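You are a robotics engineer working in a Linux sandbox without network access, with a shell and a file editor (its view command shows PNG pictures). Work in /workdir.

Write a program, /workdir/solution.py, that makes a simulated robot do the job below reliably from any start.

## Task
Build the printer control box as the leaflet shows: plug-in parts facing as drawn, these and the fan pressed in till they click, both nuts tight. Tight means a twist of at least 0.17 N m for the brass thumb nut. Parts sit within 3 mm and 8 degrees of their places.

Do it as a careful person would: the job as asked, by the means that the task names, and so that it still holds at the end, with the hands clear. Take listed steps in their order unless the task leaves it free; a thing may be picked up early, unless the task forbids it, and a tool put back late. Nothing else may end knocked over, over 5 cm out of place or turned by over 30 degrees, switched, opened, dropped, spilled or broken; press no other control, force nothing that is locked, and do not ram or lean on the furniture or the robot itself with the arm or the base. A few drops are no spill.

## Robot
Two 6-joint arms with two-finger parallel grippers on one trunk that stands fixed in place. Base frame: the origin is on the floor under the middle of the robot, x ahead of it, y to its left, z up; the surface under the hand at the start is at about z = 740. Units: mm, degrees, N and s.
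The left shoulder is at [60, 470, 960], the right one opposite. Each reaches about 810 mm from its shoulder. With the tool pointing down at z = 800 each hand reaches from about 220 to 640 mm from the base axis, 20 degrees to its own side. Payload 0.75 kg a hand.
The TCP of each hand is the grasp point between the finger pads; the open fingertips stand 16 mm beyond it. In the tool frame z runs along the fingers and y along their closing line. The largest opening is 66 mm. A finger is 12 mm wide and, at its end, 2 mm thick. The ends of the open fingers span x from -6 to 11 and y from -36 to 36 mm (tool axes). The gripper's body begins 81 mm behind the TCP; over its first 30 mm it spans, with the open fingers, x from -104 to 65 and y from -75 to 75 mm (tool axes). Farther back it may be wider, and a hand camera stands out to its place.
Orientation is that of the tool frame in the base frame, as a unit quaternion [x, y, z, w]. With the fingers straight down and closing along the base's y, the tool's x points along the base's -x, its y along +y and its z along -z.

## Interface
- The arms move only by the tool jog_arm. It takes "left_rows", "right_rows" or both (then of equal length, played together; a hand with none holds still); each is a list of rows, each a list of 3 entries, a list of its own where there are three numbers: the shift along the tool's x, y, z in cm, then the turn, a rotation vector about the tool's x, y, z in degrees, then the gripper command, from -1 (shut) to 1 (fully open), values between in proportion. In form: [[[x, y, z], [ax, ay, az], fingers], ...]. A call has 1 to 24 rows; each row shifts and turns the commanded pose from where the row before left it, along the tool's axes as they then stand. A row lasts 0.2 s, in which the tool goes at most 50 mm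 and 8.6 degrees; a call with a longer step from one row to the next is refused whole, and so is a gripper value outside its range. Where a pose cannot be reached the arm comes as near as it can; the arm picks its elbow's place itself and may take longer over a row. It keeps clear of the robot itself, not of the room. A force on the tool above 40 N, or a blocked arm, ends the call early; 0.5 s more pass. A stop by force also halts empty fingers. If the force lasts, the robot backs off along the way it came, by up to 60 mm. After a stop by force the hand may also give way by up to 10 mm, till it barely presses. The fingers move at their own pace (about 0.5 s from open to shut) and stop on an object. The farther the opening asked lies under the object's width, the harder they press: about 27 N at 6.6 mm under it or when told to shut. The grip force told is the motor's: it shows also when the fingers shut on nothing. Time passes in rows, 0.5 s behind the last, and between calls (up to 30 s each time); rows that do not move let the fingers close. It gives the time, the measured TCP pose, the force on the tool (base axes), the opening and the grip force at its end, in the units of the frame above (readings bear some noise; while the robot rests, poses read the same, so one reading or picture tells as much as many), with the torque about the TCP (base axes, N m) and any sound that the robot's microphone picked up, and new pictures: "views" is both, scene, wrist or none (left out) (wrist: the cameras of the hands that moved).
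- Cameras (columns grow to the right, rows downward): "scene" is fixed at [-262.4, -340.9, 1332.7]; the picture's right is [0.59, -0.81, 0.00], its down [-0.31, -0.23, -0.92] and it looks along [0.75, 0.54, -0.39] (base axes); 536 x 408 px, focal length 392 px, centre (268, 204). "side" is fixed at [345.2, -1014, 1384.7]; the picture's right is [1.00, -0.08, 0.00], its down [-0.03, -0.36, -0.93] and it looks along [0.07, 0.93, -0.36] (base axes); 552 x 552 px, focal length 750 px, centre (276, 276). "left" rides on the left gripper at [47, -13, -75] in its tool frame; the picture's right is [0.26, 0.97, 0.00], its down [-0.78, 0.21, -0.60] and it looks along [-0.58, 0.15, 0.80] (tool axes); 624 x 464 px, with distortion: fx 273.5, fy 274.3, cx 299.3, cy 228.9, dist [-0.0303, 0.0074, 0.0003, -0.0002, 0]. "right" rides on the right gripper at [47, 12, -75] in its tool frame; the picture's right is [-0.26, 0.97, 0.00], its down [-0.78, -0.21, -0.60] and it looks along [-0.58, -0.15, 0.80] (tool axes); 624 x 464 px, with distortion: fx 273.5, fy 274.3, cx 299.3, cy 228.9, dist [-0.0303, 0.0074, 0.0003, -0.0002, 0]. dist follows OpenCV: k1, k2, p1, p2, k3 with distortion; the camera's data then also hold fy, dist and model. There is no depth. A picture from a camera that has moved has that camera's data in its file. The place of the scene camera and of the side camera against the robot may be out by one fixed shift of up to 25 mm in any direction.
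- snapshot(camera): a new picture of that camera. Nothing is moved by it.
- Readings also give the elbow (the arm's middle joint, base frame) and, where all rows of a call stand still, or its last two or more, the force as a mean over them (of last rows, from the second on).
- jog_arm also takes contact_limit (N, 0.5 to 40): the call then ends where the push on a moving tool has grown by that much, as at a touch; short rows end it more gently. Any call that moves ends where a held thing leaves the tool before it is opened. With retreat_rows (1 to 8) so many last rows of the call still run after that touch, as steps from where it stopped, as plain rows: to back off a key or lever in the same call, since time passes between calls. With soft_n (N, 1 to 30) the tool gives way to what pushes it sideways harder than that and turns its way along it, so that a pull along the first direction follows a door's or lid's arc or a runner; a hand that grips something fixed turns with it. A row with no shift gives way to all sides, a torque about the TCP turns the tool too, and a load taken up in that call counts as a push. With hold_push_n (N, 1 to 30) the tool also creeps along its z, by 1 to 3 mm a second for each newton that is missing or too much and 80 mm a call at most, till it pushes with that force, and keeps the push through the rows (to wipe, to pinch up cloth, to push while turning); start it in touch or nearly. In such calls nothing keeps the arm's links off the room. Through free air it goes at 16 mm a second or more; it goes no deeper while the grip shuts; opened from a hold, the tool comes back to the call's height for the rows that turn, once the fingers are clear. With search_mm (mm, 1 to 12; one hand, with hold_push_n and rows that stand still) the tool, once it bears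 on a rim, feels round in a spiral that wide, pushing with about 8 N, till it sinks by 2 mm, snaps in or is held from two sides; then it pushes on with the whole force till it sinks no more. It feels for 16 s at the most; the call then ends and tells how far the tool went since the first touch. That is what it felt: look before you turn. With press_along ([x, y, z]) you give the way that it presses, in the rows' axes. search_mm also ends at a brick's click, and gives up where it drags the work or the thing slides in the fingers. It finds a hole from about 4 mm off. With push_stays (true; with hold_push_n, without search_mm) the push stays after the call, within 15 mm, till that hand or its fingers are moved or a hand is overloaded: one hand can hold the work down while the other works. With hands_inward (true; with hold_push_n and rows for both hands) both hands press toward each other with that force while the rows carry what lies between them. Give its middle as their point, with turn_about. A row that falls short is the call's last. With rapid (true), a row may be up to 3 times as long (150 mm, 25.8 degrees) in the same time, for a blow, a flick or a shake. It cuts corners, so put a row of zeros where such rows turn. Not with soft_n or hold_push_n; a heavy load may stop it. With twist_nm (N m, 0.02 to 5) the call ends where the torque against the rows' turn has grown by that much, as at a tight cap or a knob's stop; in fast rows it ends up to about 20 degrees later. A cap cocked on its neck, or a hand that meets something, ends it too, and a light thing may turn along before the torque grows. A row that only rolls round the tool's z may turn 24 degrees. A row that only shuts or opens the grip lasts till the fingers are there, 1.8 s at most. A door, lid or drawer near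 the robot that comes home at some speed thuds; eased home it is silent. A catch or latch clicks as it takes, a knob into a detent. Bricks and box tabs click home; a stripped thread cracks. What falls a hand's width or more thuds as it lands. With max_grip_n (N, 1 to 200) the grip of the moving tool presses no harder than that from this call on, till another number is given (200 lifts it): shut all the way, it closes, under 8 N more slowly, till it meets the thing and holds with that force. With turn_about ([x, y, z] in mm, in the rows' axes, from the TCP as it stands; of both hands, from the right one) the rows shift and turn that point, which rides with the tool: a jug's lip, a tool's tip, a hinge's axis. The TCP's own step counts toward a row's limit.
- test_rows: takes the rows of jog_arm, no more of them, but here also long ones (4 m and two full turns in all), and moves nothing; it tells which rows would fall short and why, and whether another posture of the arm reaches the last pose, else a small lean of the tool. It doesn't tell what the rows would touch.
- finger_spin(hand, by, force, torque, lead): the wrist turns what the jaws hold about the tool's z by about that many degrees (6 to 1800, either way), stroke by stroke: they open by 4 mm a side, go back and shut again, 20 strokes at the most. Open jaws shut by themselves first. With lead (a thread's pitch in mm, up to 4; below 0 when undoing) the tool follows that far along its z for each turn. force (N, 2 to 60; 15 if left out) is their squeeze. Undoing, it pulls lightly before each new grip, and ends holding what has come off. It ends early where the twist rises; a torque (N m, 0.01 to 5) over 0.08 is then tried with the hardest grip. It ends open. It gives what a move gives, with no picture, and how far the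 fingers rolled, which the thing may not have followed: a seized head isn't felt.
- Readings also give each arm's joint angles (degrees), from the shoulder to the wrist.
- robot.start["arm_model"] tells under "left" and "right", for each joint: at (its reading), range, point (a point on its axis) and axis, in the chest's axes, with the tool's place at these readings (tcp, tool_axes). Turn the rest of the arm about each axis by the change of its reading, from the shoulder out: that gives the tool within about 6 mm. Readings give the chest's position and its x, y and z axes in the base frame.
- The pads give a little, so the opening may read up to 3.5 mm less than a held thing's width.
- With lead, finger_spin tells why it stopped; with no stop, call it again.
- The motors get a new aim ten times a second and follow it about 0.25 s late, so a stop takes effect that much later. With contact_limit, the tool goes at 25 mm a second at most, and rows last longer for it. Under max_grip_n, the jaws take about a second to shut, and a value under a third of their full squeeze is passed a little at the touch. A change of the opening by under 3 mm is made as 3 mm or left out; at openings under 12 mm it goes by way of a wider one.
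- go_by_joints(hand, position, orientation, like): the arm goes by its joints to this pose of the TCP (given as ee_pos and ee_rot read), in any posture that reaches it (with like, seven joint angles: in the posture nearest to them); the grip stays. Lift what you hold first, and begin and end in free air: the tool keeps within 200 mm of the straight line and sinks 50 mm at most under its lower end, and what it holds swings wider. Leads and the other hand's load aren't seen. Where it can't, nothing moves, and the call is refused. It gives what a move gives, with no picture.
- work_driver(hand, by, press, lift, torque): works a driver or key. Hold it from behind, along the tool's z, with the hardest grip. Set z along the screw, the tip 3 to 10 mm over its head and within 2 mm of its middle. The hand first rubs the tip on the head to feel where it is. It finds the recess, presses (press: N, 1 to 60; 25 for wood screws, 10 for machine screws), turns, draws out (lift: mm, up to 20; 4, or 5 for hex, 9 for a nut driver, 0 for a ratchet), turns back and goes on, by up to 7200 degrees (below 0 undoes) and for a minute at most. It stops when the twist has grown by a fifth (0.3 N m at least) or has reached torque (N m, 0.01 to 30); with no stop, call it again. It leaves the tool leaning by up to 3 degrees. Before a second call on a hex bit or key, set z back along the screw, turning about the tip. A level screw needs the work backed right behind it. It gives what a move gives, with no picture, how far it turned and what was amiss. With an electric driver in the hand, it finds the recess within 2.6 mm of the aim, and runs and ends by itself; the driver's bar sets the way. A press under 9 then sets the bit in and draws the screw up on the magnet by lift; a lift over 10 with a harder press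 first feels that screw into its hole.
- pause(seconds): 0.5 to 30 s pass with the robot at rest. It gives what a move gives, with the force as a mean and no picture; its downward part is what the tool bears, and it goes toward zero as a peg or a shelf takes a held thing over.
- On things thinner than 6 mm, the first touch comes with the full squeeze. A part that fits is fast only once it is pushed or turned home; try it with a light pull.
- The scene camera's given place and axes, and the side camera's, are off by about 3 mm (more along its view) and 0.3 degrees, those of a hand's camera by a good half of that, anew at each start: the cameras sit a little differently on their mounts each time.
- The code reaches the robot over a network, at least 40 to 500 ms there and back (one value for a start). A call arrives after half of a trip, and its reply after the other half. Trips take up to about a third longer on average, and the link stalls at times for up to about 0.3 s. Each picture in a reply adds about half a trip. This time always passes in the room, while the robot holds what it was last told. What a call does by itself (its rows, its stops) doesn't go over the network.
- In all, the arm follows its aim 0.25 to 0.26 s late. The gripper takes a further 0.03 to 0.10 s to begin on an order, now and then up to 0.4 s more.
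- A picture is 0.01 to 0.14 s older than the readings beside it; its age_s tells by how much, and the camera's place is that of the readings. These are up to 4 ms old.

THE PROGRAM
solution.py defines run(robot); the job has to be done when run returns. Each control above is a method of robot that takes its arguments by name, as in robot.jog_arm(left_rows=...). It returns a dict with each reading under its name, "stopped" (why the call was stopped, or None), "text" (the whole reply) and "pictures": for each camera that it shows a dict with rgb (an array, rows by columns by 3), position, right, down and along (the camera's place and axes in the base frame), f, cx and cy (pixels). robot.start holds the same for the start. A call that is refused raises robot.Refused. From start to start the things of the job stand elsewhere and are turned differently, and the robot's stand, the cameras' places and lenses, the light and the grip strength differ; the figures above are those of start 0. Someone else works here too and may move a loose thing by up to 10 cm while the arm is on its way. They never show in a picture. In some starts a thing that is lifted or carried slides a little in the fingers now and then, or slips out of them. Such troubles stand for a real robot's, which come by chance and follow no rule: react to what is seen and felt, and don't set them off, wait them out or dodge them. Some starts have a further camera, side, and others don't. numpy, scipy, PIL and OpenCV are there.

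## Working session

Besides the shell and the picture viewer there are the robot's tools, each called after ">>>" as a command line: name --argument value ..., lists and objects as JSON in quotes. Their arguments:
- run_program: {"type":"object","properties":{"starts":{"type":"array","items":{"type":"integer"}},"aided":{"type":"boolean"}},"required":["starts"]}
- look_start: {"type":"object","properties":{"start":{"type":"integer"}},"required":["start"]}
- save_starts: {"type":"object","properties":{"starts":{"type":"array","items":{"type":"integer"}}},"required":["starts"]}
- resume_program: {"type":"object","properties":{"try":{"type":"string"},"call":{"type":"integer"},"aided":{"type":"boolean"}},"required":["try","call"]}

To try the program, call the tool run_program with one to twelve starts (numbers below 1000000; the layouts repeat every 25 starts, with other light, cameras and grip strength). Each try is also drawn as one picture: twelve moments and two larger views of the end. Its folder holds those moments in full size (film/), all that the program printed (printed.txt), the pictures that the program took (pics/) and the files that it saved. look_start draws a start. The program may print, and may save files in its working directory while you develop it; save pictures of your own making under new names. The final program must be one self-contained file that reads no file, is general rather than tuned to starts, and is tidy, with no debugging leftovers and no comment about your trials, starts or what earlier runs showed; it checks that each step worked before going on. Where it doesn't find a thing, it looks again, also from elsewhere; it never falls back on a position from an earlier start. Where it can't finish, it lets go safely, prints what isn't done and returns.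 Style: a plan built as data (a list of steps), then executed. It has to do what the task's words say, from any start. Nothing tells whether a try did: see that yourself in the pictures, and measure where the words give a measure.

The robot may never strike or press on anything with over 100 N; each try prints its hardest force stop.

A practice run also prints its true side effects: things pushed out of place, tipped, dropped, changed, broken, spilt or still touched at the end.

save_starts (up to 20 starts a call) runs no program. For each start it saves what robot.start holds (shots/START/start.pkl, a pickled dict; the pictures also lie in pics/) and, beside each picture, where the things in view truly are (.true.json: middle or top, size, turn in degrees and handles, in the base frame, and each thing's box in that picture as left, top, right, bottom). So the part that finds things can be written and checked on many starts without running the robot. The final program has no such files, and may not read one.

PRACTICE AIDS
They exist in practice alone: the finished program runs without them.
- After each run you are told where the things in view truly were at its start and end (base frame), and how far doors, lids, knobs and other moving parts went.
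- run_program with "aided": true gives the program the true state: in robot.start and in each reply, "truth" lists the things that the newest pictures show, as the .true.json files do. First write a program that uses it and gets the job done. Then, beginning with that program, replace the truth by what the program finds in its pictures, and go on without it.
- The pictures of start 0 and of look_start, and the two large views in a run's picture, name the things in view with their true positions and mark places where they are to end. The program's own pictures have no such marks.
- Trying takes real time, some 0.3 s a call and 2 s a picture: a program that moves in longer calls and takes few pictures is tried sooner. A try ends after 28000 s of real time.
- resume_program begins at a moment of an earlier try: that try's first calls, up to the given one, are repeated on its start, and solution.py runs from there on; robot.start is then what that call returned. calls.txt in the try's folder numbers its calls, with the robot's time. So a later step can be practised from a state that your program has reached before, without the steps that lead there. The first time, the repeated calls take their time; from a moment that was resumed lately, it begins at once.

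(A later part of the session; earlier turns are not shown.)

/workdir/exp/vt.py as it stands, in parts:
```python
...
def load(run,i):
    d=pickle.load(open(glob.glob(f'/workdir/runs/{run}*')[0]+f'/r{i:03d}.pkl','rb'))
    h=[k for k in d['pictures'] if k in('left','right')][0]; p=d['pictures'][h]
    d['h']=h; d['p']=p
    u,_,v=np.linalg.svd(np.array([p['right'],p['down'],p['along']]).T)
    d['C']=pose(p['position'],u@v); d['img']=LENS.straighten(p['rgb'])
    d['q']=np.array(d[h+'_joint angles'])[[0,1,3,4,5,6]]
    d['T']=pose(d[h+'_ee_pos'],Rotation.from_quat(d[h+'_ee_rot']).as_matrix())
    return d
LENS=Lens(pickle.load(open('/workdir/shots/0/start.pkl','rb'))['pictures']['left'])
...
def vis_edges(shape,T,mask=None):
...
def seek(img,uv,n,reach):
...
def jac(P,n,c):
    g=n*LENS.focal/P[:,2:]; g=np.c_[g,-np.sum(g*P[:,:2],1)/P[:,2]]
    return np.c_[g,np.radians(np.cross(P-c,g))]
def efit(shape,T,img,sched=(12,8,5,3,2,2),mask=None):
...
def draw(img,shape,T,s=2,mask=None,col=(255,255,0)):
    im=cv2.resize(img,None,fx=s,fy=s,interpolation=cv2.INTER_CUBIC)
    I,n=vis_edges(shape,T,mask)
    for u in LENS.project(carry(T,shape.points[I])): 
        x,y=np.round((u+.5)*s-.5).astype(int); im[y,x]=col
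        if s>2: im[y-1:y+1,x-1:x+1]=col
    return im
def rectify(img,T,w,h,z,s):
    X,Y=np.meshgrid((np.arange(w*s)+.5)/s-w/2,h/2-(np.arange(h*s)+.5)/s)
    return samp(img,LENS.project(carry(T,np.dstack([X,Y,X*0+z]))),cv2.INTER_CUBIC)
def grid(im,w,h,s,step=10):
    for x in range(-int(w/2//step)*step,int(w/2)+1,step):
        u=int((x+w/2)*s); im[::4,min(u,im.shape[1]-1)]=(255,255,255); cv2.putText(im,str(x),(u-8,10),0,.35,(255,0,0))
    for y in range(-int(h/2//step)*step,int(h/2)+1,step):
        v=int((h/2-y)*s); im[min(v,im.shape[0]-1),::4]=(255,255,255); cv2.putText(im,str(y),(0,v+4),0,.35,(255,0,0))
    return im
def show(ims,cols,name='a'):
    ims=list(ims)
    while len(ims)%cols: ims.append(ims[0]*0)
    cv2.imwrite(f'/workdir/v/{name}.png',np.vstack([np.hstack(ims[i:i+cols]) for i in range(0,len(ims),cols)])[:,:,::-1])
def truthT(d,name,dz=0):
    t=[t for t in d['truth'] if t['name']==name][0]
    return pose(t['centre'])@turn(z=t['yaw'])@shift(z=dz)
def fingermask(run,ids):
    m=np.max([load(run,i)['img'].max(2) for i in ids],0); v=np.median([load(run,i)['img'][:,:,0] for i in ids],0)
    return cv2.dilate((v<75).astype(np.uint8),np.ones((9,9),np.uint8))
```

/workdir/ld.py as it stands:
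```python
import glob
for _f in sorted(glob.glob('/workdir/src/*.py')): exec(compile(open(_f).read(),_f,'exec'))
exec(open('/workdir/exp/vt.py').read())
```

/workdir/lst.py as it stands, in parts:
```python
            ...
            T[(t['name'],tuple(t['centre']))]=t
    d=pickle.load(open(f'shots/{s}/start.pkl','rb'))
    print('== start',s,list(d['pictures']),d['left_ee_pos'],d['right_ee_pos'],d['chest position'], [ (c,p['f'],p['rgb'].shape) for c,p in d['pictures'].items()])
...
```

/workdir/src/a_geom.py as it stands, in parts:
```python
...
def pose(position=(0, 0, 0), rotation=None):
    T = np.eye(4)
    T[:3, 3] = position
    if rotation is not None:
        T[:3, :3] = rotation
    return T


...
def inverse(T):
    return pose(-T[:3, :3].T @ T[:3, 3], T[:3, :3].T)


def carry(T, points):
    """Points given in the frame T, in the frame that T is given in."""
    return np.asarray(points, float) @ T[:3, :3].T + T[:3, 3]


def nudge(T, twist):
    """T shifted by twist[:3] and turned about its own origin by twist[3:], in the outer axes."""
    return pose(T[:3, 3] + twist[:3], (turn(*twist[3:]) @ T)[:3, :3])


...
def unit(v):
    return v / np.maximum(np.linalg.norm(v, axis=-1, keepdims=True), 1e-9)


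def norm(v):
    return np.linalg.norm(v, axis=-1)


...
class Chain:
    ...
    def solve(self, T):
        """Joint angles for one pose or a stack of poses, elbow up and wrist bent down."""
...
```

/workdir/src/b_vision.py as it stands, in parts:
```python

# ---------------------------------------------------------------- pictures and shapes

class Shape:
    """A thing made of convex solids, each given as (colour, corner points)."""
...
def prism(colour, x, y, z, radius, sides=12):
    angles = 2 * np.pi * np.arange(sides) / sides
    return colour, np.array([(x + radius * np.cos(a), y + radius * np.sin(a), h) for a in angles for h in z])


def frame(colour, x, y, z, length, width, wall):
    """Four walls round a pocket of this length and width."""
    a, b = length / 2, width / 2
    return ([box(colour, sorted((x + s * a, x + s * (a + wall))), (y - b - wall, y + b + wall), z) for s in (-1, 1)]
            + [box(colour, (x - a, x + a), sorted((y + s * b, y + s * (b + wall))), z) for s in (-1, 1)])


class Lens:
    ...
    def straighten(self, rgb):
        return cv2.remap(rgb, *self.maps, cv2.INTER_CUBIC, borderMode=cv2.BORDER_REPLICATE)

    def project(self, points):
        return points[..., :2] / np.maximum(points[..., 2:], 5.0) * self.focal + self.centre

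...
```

View /workdir/v/a.png

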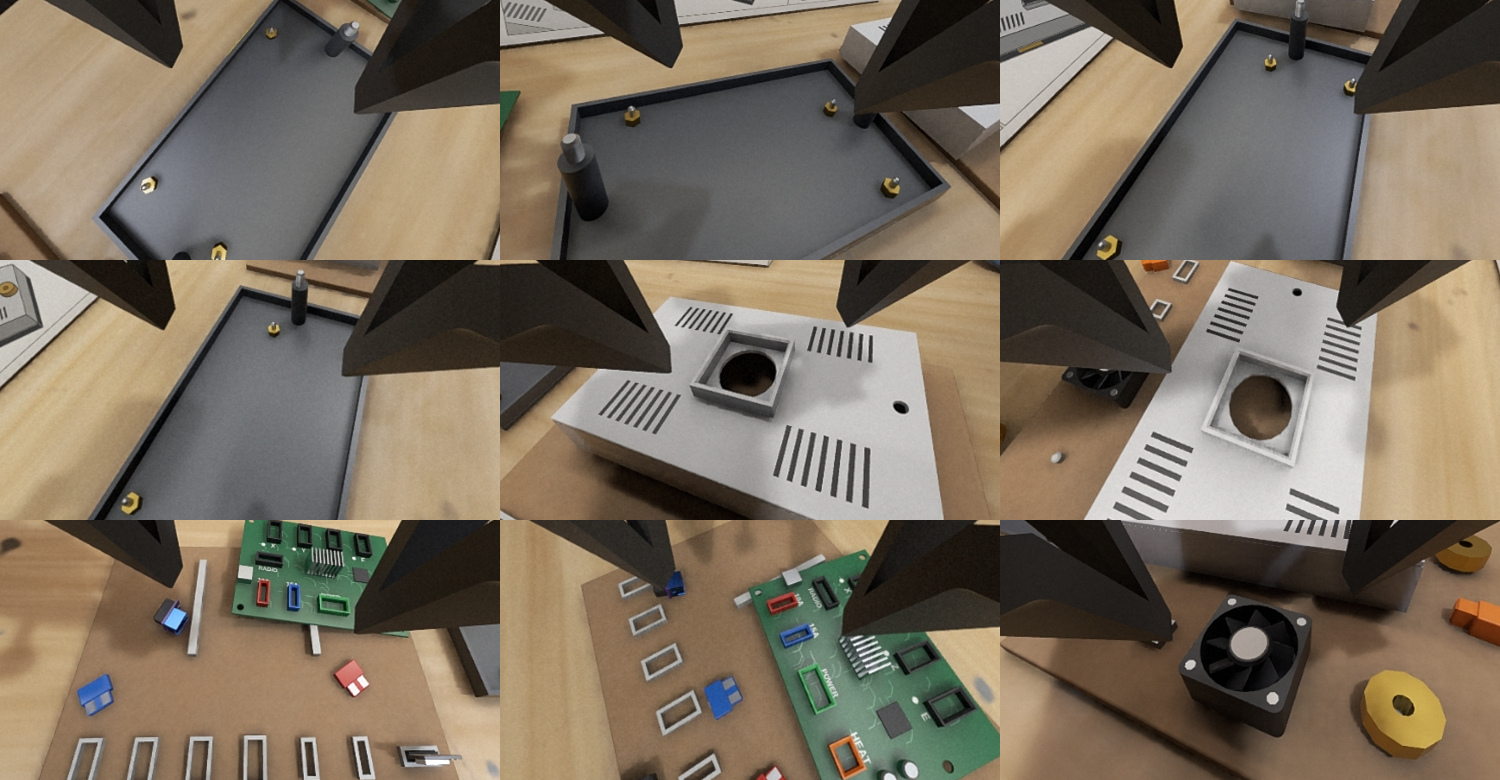

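```bash
cd /workdir; cat >> exp/vt.py <<'E'
def corner_map(shape):
    allc=np.concatenate([c for _,c in shape.solids]); st=np.cumsum([0]+[len(c) for _,c in shape.solids])
    own=[]
    for k,(_,c) in enumerate(shape.solids): own+=[k]*len(np.unique(np.round(ConvexHull(c).equations,4)+0.0,axis=0))
    A=[];B=[];Tt=[]
    for p,(f,_) in zip(shape.points,shape.sides):
        ring=shape.faces[f]; nx=np.roll(ring,-1,0); e=norm(ring-p)+norm(nx-p)-norm(nx-ring); k=e.argmin(); c=shape.solids[own[f]][1]
        A.append(st[own[f]]+norm(c-ring[k]).argmin()); B.append(st[own[f]]+norm(c-nx[k]).argmin()); Tt.append(norm(p-ring[k])/norm(nx[k]-ring[k]))
    return np.array(A),np.array(B),np.array(Tt)[:,None]
def bundle(build,par,obs,spacing=1.,sched=(4,3,3,2,2,1.5),damp=.5):
    # obs: list of [img,T,mask]
    par=dict(par); names=list(par)
    for reach in sched:
        sh=Shape(build(**par),spacing); A,B,t=corner_map(sh)
        def pts(p): c=np.concatenate([c for _,c in build(**p)]); return c[A]*(1-t)+c[B]*t
        P0=pts(par); D=np.stack([(pts({**par,n:par[n]+.01})-P0)/.01 for n in names],-1)
        M=[]
        for o in obs:
            I,n=vis_edges(sh,o[1],o[2]); tg,w=seek(cv2.GaussianBlur(o[0].astype(np.float32),(0,0),.5),LENS.project(carry(o[1],P0[I])),n,reach); M.append((I,n,tg,w))
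        x=np.zeros(len(names))
        for it in range(4):
            N=len(names)+6*len(obs); H=np.eye(N)*.05; g=np.zeros(N); H[:len(x),:len(x)]+=np.eye(len(x))*damp; R=[]
            for k,(o,(I,n,tg,w)) in enumerate(zip(obs,M)):
                P=carry(o[1],P0[I]+D[I]@x); r=np.sum((tg-LENS.project(P))*n,1); J=jac(P,n,o[1][:3,3])
                J=np.c_[np.einsum('mi,mip->mp',J[:,:3]@o[1][:3,:3],D[I]),J]; ww=w/(1+(r/(reach/(2+it)))**2)
                ix=np.r_[np.arange(len(x)),len(x)+6*k+np.arange(6)]; H[np.ix_(ix,ix)]+=J.T@(J*ww[:,None]); g[ix]+=J.T@(ww*r); R.append(np.abs(r[w>.3]))
            s=np.linalg.solve(H,g); x+=s[:len(x)]
            for k,o in enumerate(obs): o[1]=nudge(o[1],s[len(x)+6*k:][:6])
        par={n:par[n]+v for n,v in zip(names,x)}
    sd=np.sqrt(np.diag(np.linalg.inv(H)))[:len(x)]
    print('res',np.round([np.median(r) for r in R],2)); print(' '.join(f'{n}={v:.2f}'+('?' if e>.3 else '') for (n,v),e in zip(par.items(),sd)))
    return par,Shape(build(**par),spacing)
def multi(shape,T,img,mask,n=12,sig=(3,3,3,1,1,1),sched=(8,5,3,2),seed=0):
    rng=np.random.default_rng(seed); best=None
    for k in range(n):
        U,r,f=efit(shape,nudge(T,rng.normal(size=6)*sig*(k>0)),img,sched,mask)
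        if best is None or f>best[2]: best=(U,r,f)
    return best
MASK={k:fingermask(k,r) for k,r in(('005_start6',range(7,35)),('005_start1',range(7,31)),('006_start1',range(6,31)),('006_start6',range(6,31)))} if 'NOMASK' not in globals() else {}
E
cat > exp/m1.py <<'E'
exec(open('/workdir/ld.py').read())
def board(dx=28,dy=32,dl=8.6,dw=19,dh=7,w=2,rx=-44,ry=0,rl=19,rw=5,rh=7,fx1=-47,fx2=-23.5,fy=-32,fl=5,fw=16,fh=7,gx=8,gy=-34,gl=20,gw=9,gh=7,ox=42,ol=10,hx=28,hy=16,hh=20,cx=37,cs=14,ch=1.5,uy=-18,ux=-58,uw=12,uh=7,kx=58,ky1=-8,ky2=-20,kr=3.2,kh=7,hr=2.5,hpx=64,hpy=44,hpy2=14):
    S=[box('green',140,100,(-1.6,0))]
    for k in(-1.5,-.5,.5,1.5): S+=frame('black',k*dx,dy,(0,dh),dl,dw,w)
    S+=frame('black',rx,ry,(0,rh),rl,rw,w)+frame('red',fx1,fy,(0,fh),fl,fw,w)+frame('blue',fx2,fy,(0,fh),fl,fw,w)+frame('lg',gx,gy,(0,gh),gl,gw,w)+frame('o',ox,gy,(0,gh),ol,gw,w)
    S+=[box('grey',hx,hy,(0,hh)),box('black',(cx-cs/2,cx+cs/2),cs,(0,ch)),box('grey',(-70,ux),(uy-uw/2,uy+uw/2),(0,uh)),prism('grey',kx,ky1,(0,kh),kr),prism('grey',kx,ky2,(0,kh),kr)]
    S+=[prism('wood',x,y,(0,.05),hr) for x,y in((-hpx,hpy),(hpx,hpy2),(-hpx,-hpy),(hpx,-hpy))]
    return S
def case(w=2.5,h=12,f=3,px=82,pr=6,ph=46,sr=3,sh=58,hx=64,hy=44,hy2=14,br=4.5,bh=9,nr=1.7,nh=14):
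    S=[box('k',190-2*w,115-2*w,(0,f))]+frame('k',0,0,(0,h),190-2*w,115-2*w,w)
    for s in(-1,1): S+=[prism('k',s*px,0,(f,ph),pr,16),prism('g',s*px,0,(ph,sh),sr)]
    for x,y in((-hx,hy),(hx,hy2),(-hx,-hy),(hx,-hy)): S+=[prism('b',x,y,(f,bh),br,6),prism('g',x,y,(bh,nh),nr,8)]
    return S
def hood(h=34,ci=41,cw=2.5,ch=8,px=82,pr=3.7,vx=34,vp=6,vw=2.4,vy0=18,vy1=44,r=17):
    S=[box('w',190,115,(0,h))]+frame('w',0,0,(h,h+ch),ci,ci,cw)+[prism('k',s*px,0,(h,h+.05),pr) for s in(-1,1)]+[prism('k',0,0,(h,h+.05),r,16)]
    for sx in(-1,1):
        for sy in(-1,1):
            for k in range(7): x=sx*(vx+k*vp); S.append(box('k',(x-vw/2,x+vw/2),sorted((sy*vy0,sy*vy1)),(h,h+.05)))
    return S
ims=[]
for build,name,dz,L,lite in((board,'main board',-9.4,[('005_start6',range(7))],0),(case,'control case',-29,[('005_start1',range(33,40)),('005_start6',range(37,44))],0),(hood,'case hood',-21,[('006_start6',range(6)),('006_start1',range(6))],5)):
    sh=Shape(build()[:lite or None],3); obs=[]
    for run,ids in L:
        for i in ids:
            d=load(run,i)
            try: T0=inverse(d['C'])@truthT(d,name,dz)
            except IndexError: continue
            T,r,f=multi(sh,T0,d['img'],MASK[run],8,sched=(12,8,5,3,2)); obs.append([d['img'],T,MASK[run]])
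    if lite:
        a=np.median([rectify(o[0],o[1],200,120,34,4) for o in obs],0).astype(np.uint8); show([grid(a,200,120,4)],1,'b')
    par=dict(zip(build.__code__.co_varnames,build.__defaults__))
    par,sh=bundle(build,par,obs,1.2)
    ims+=[draw(o[0],sh,o[1],2,o[2])[:500,200:1050] for o in obs[2:5:2]]
    pickle.dump(obs,open(f'/workdir/v/obs_{build.__name__}.pkl','wb'))
show(ims,2)
E
time python3 exp/m1.py
```

```text
res [0.31 0.29 0.28 0.33 0.29 0.26 0.29]
dx=28.17 dy=32.22 dl=8.70 dw=18.66 dh=5.86 w=2.10 rx=-45.30 ry=-0.10 rl=18.85 rw=4.99 rh=6.14 fx1=-48.32 fx2=-24.14 fy=-32.19 fl=4.39 fw=15.80 fh=6.11 gx=8.00 gy=-34.23 gl=19.85 gw=8.72 gh=5.75 ox=42.20 ol=10.66 hx=26.36 hy=14.16 hh=19.95 cx=37.19 cs=14.57 ch=0.56 uy=-17.93 ux=-58.52 uw=11.49 uh=6.96 kx=57.34 ky1=-8.63 ky2=-20.67 kr=3.48 kh=9.14 hr=2.81 hpx=64.20 hpy=44.32 hpy2=13.87
res [0.51 0.37 0.16 0.31 0.14 0.51 0.14 0.13 0.12 0.13 0.14 0.14 0.12 0.1 ]
w=3.13 h=13.70 f=4.03 px=83.01 pr=6.08 ph=43.70 sr=3.03 sh=54.55? hx=63.93 hy=43.92 hy2=13.94 br=4.45 bh=9.86 nr=1.96 nh=15.27?
res [0.21 0.14 0.11 0.1  0.12 0.12 0.26 0.13 0.13 0.09 0.15 0.14]
h=32.48 ci=40.66 cw=3.00 ch=8.90 px=83.00 pr=3.63 vx=35.05 vp=6.01 vw=3.65 vy0=19.03 vy1=44.56 r=17.50
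real	0m17.260s
user	0m18.636s
sys	0m0.410s
```

View /workdir/v/a.png

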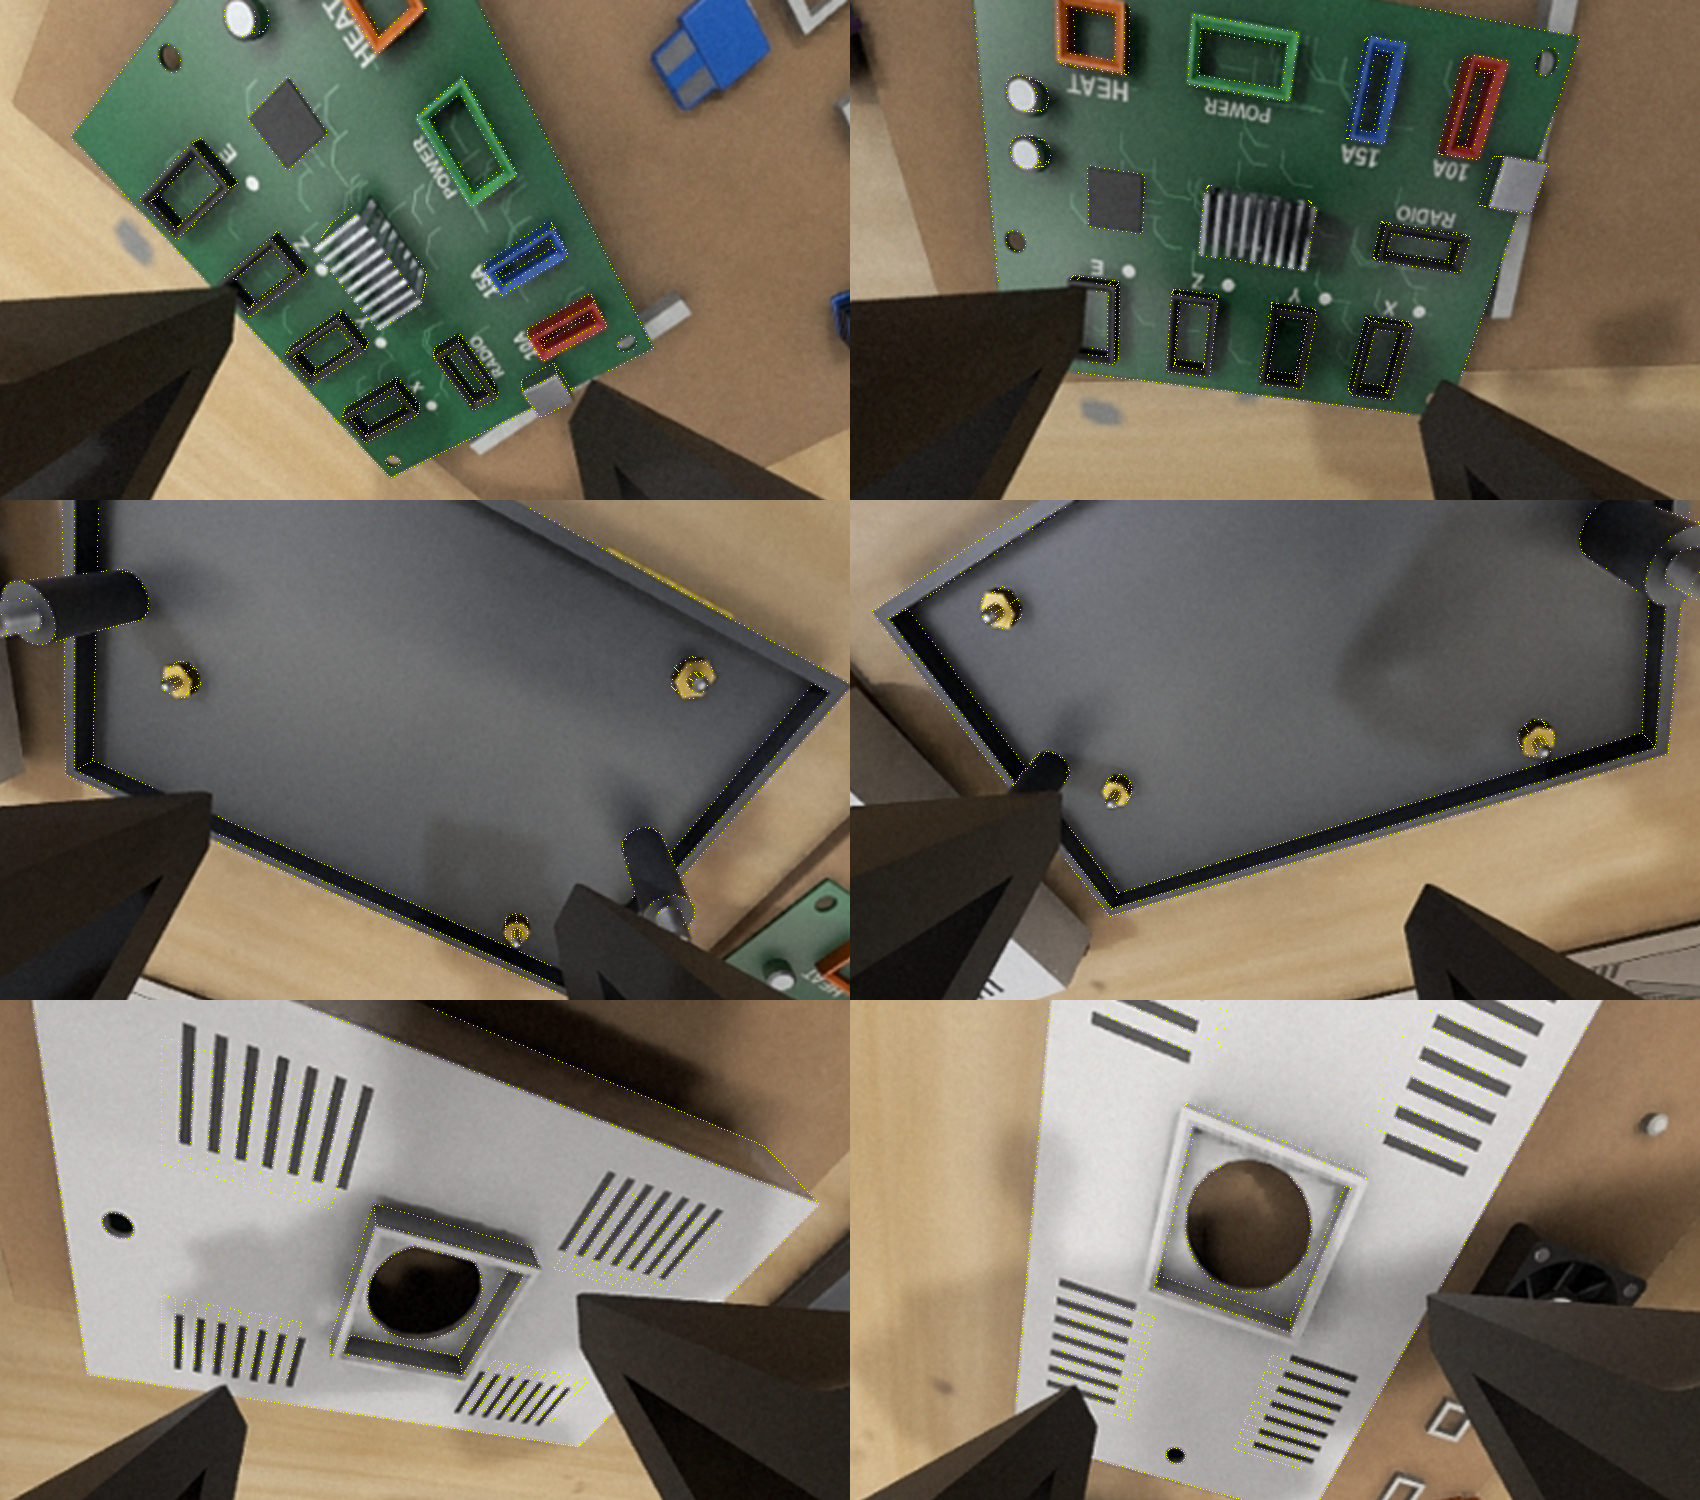

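```bash
cd /workdir
cat > exp/m2.py <<'E'
NOMASK=1
exec(open('/workdir/ld.py').read())
ims=[]
for i in(0,3,4):
    d=load('004',i); C=inverse(d['T'])@d['C']; g=d[d['h']+'_opening']/2
    im=(255*(d['img']/255.)**.5).astype(np.uint8)
    for s in(-1,1):
        for z in(16,0,-20,-40):
            P=LENS.project(carry(inverse(C),[(x,s*g,z) for x in range(-20,21,5)]))
            for k,u in enumerate(P): cv2.circle(im,tuple(np.round(u).astype(int)),1,(255,0,0) if k==4 else (0,255,255),-1)
    ims.append(im)
show(ims,3)
a=[cv2.resize((255*(cv2.rotate(load('004',i)['img'],cv2.ROTATE_180)[0:260,170:480]/255.)**.6).astype(np.uint8),(624,523),interpolation=cv2.INTER_CUBIC) for i in(12,14,17)]
show(ims+a,3)
E
python3 exp/m2.py
```

```text
(no output)
```

View /workdir/v/a.png

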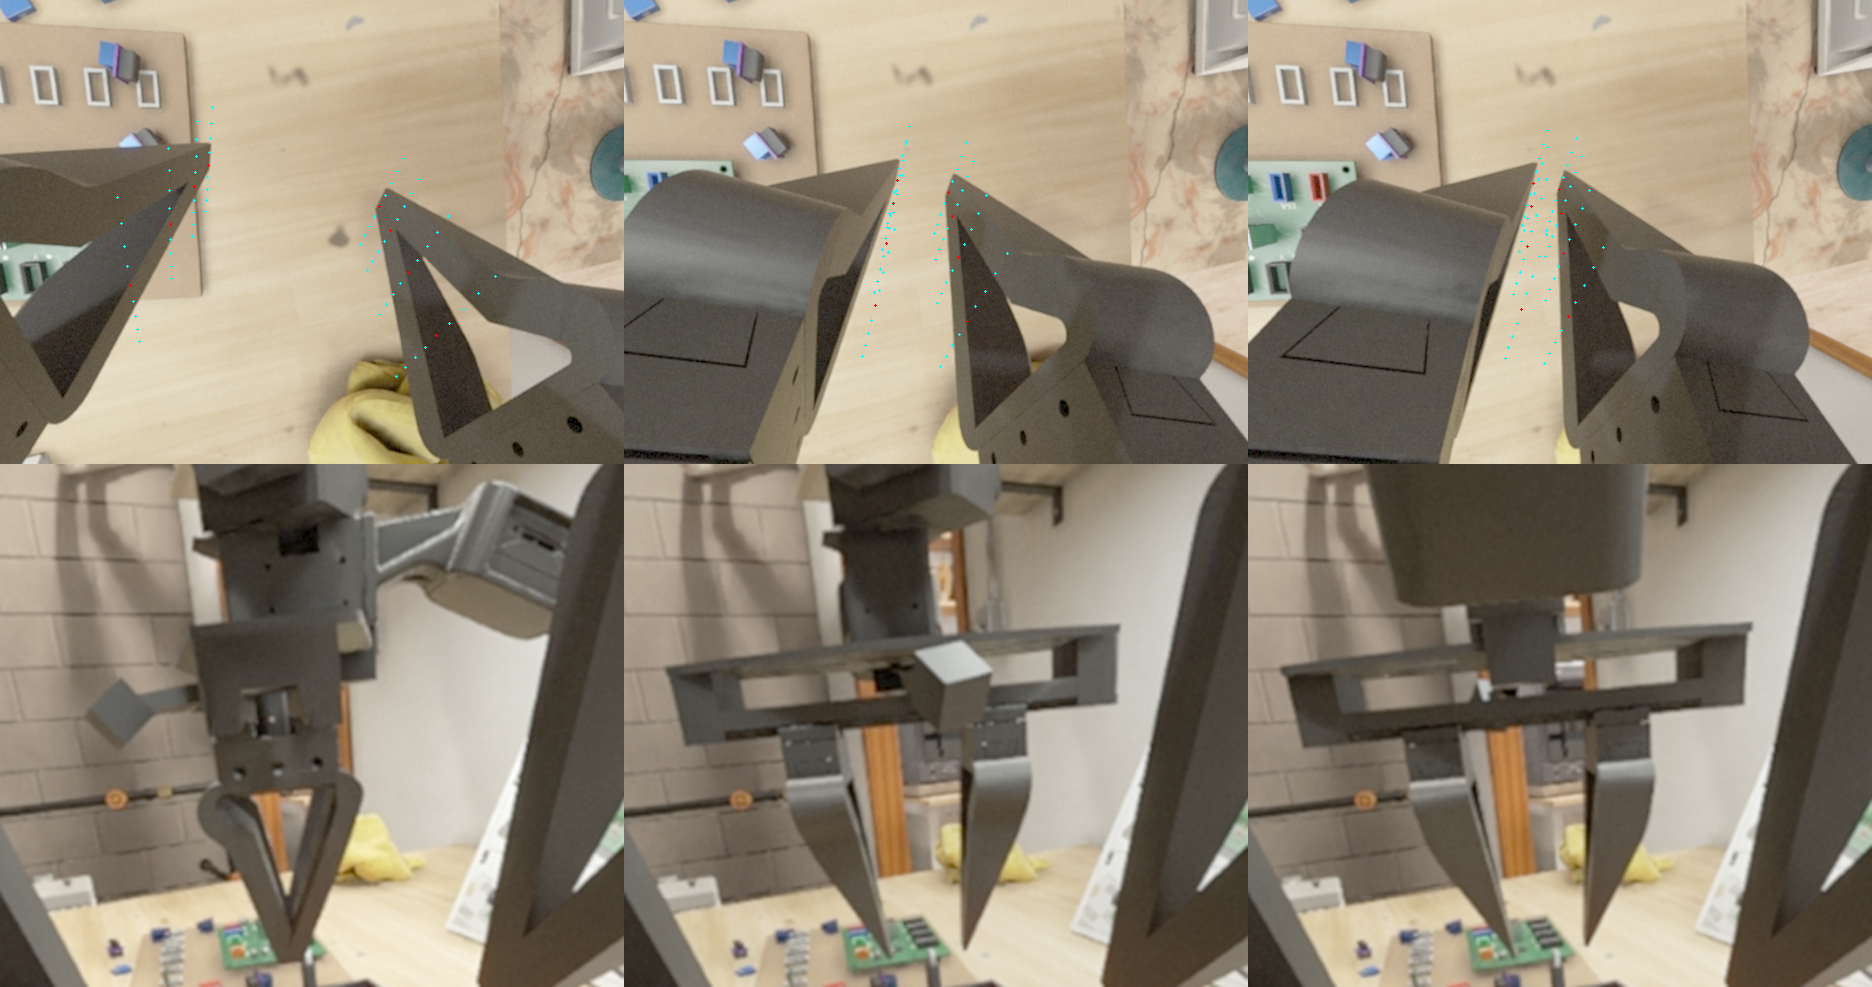

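```bash
cd /workdir; cat > exp/m2.py <<'E'
NOMASK=1
exec(open('/workdir/ld.py').read())
from scipy.optimize import least_squares
obs=[];mounts={}
def mount(d,h):
    p=d['pictures'][h]; u,_,v=np.linalg.svd(np.array([p['right'],p['down'],p['along']]).T)
    return inverse(pose(d[h+'_ee_pos'],Rotation.from_quat(d[h+'_ee_rot']).as_matrix()))@pose(p['position'],u@v)
for s in range(12):
    d=pickle.load(open(f'shots/{s}/start.pkl','rb'))
    for h in('left','right'):
        mounts[s,h]=mount(d,h); obs.append(((s,h),d[h+'_opening']/2,LENS.straighten(d['pictures'][h]['rgb'])))
for i in(0,1,2,3,4,6,7,8,9):
    d=load('004',i); obs+= [((0,d['h']),d[d['h']+'_opening']/2,d['img'])]*2
keys=list(mounts); 
x=np.r_[-1,0,16, 7,0,16, 7,.5,16, -20,4,-40, 17,16,-10, np.zeros(3*len(keys))]; x0=x.copy()
def lines(x,key,g):
    A,B,B2,C,D=x[:15].reshape(5,3); k=keys.index(key); M=inverse(nudge(mounts[key],np.r_[x[15+3*k:18+3*k],0,0,0]))
    P=[];Q=[]
    for s in(-1,1):
        for a,b,t in((A,B,np.linspace(.2,.8,8)),(A,C,np.linspace(.05,.9,16)),(B2,D,np.linspace(.08,.8,16))):
            f=lambda t:((a+(b-a)*t[:,None])+[0,g,0])*[1,s,1]
            P.append(f(t));Q.append(f(t+.01))
    u=LENS.project(carry(M,np.concatenate(P))); t=LENS.project(carry(M,np.concatenate(Q)))-u
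    return u,unit(t[:,::-1]*[1,-1])
for reach in(14,10,6,4,2,2):
    M=[]
    for key,g,img in obs:
        u,n=lines(x,key,g); f=cv2.GaussianBlur(img.astype(np.float32),(0,0),.6)
        if reach>3: f=np.clip(f[:,:,[0,0,0]],65,100)
        tg,w=seek(f,u,n,reach); M.append((tg,n,w))
    def res(x): return np.r_[np.concatenate([np.sum((tg-lines(x,key,g)[0])*n,1)*w for (key,g,_),(tg,n,w) in zip(obs,M)]),x[15:]/1.5,(x-x0)[[11,14]]*10,(x[6]-x[3])*10,(x[8]-x[5])*10,(x-x0)[:15]*.05]
    x=least_squares(res,x,loss='soft_l1',f_scale=.5+reach/8,max_nfev=8).x
print(x[:15].reshape(5,3)); r=res(x)[:80*len(obs)].reshape(-1,80); print(np.median(np.abs(r),1))
for h in('left','right'):
    G=np.array([mounts[s,h][:3,3] for s in range(12)]); E=np.array([x[15+3*keys.index((s,h)):][:3] for s in range(12)])
    print(h,'given',G.mean(0),G.std(0),'fit',(G+E).mean(0),(G+E).std(0),'diff',E.mean(0),E.std(0)); print(E.T)
E
time python3 exp/m2.py
```

```text
[[ -0.99   0.05  16.57]
 [  8.82   0.11  16.62]
 [  8.82   2.1   16.62]
 [-21.38   5.68 -40.  ]
 [ 14.08  13.91 -10.  ]]
[0.12 0.18 0.15 0.13 0.27 0.16 0.24 0.07 0.25 0.18 0.18 0.22 0.26 0.19 0.18 0.11 0.46 0.12 0.13 0.09 0.24 0.11 0.26 0.09 0.13 0.13 0.11 0.11 0.12 0.12 0.13 0.13 0.23 0.23 0.13 0.13 0.11 0.11 0.09
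 0.09 0.09 0.09]
left given [ 47.19 -12.28 -75.39] [0.34 0.26 0.16] fit [ 47.34 -12.11 -74.67] [1.17 1.1  1.92] diff [0.14 0.16 0.72] [1.2  1.19 1.95]
[[ 1.98  0.55  1.81  0.52  0.3   0.48  0.22 -0.36  0.56 -1.86 -2.31 -0.17]
 [ 0.46  1.17  1.06  0.82 -0.38 -1.33 -2.54  1.85  1.27 -0.75  0.25  0.09]
 [-1.95  2.33 -0.16 -0.2   0.02 -2.54 -0.18  2.8   0.61  4.42  2.82  0.72]]
right given [ 47.81  13.21 -75.22] [0.78 0.9  0.16] fit [ 47.6   12.59 -75.83] [1.71 0.92 1.78] diff [-0.21 -0.62 -0.61] [1.33 1.53 1.76]
[[-0.89 -2.31 -0.11 -1.9  -0.28 -1.04  1.76 -1.1   0.8   0.02  2.45  0.11]
 [-1.56  0.5  -2.08  2.6  -0.3   0.44 -1.6  -1.44  1.28 -2.07 -0.4  -2.8 ]
 [ 0.44  0.29 -1.46  2.73  0.45 -1.71 -1.   -0.34 -3.94 -1.08 -3.03  1.3 ]]
real	0m28.559s
user	0m31.820s
sys	0m0.342s
```

```bash
cd /workdir
python3 - <<'E'
import cv2,numpy as np
ims=[cv2.resize(cv2.rotate(cv2.imread(f'shots/{s}/pics/000_{h}.png')[:300],cv2.ROTATE_180),None,fx=.5,fy=.5,interpolation=cv2.INTER_AREA) for s in range(12) for h in('left','right')]
cv2.imwrite('v/a.png',np.vstack([np.hstack(ims[i:i+4]) for i in range(0,24,4)]))
E
```

```text
(no output)
```

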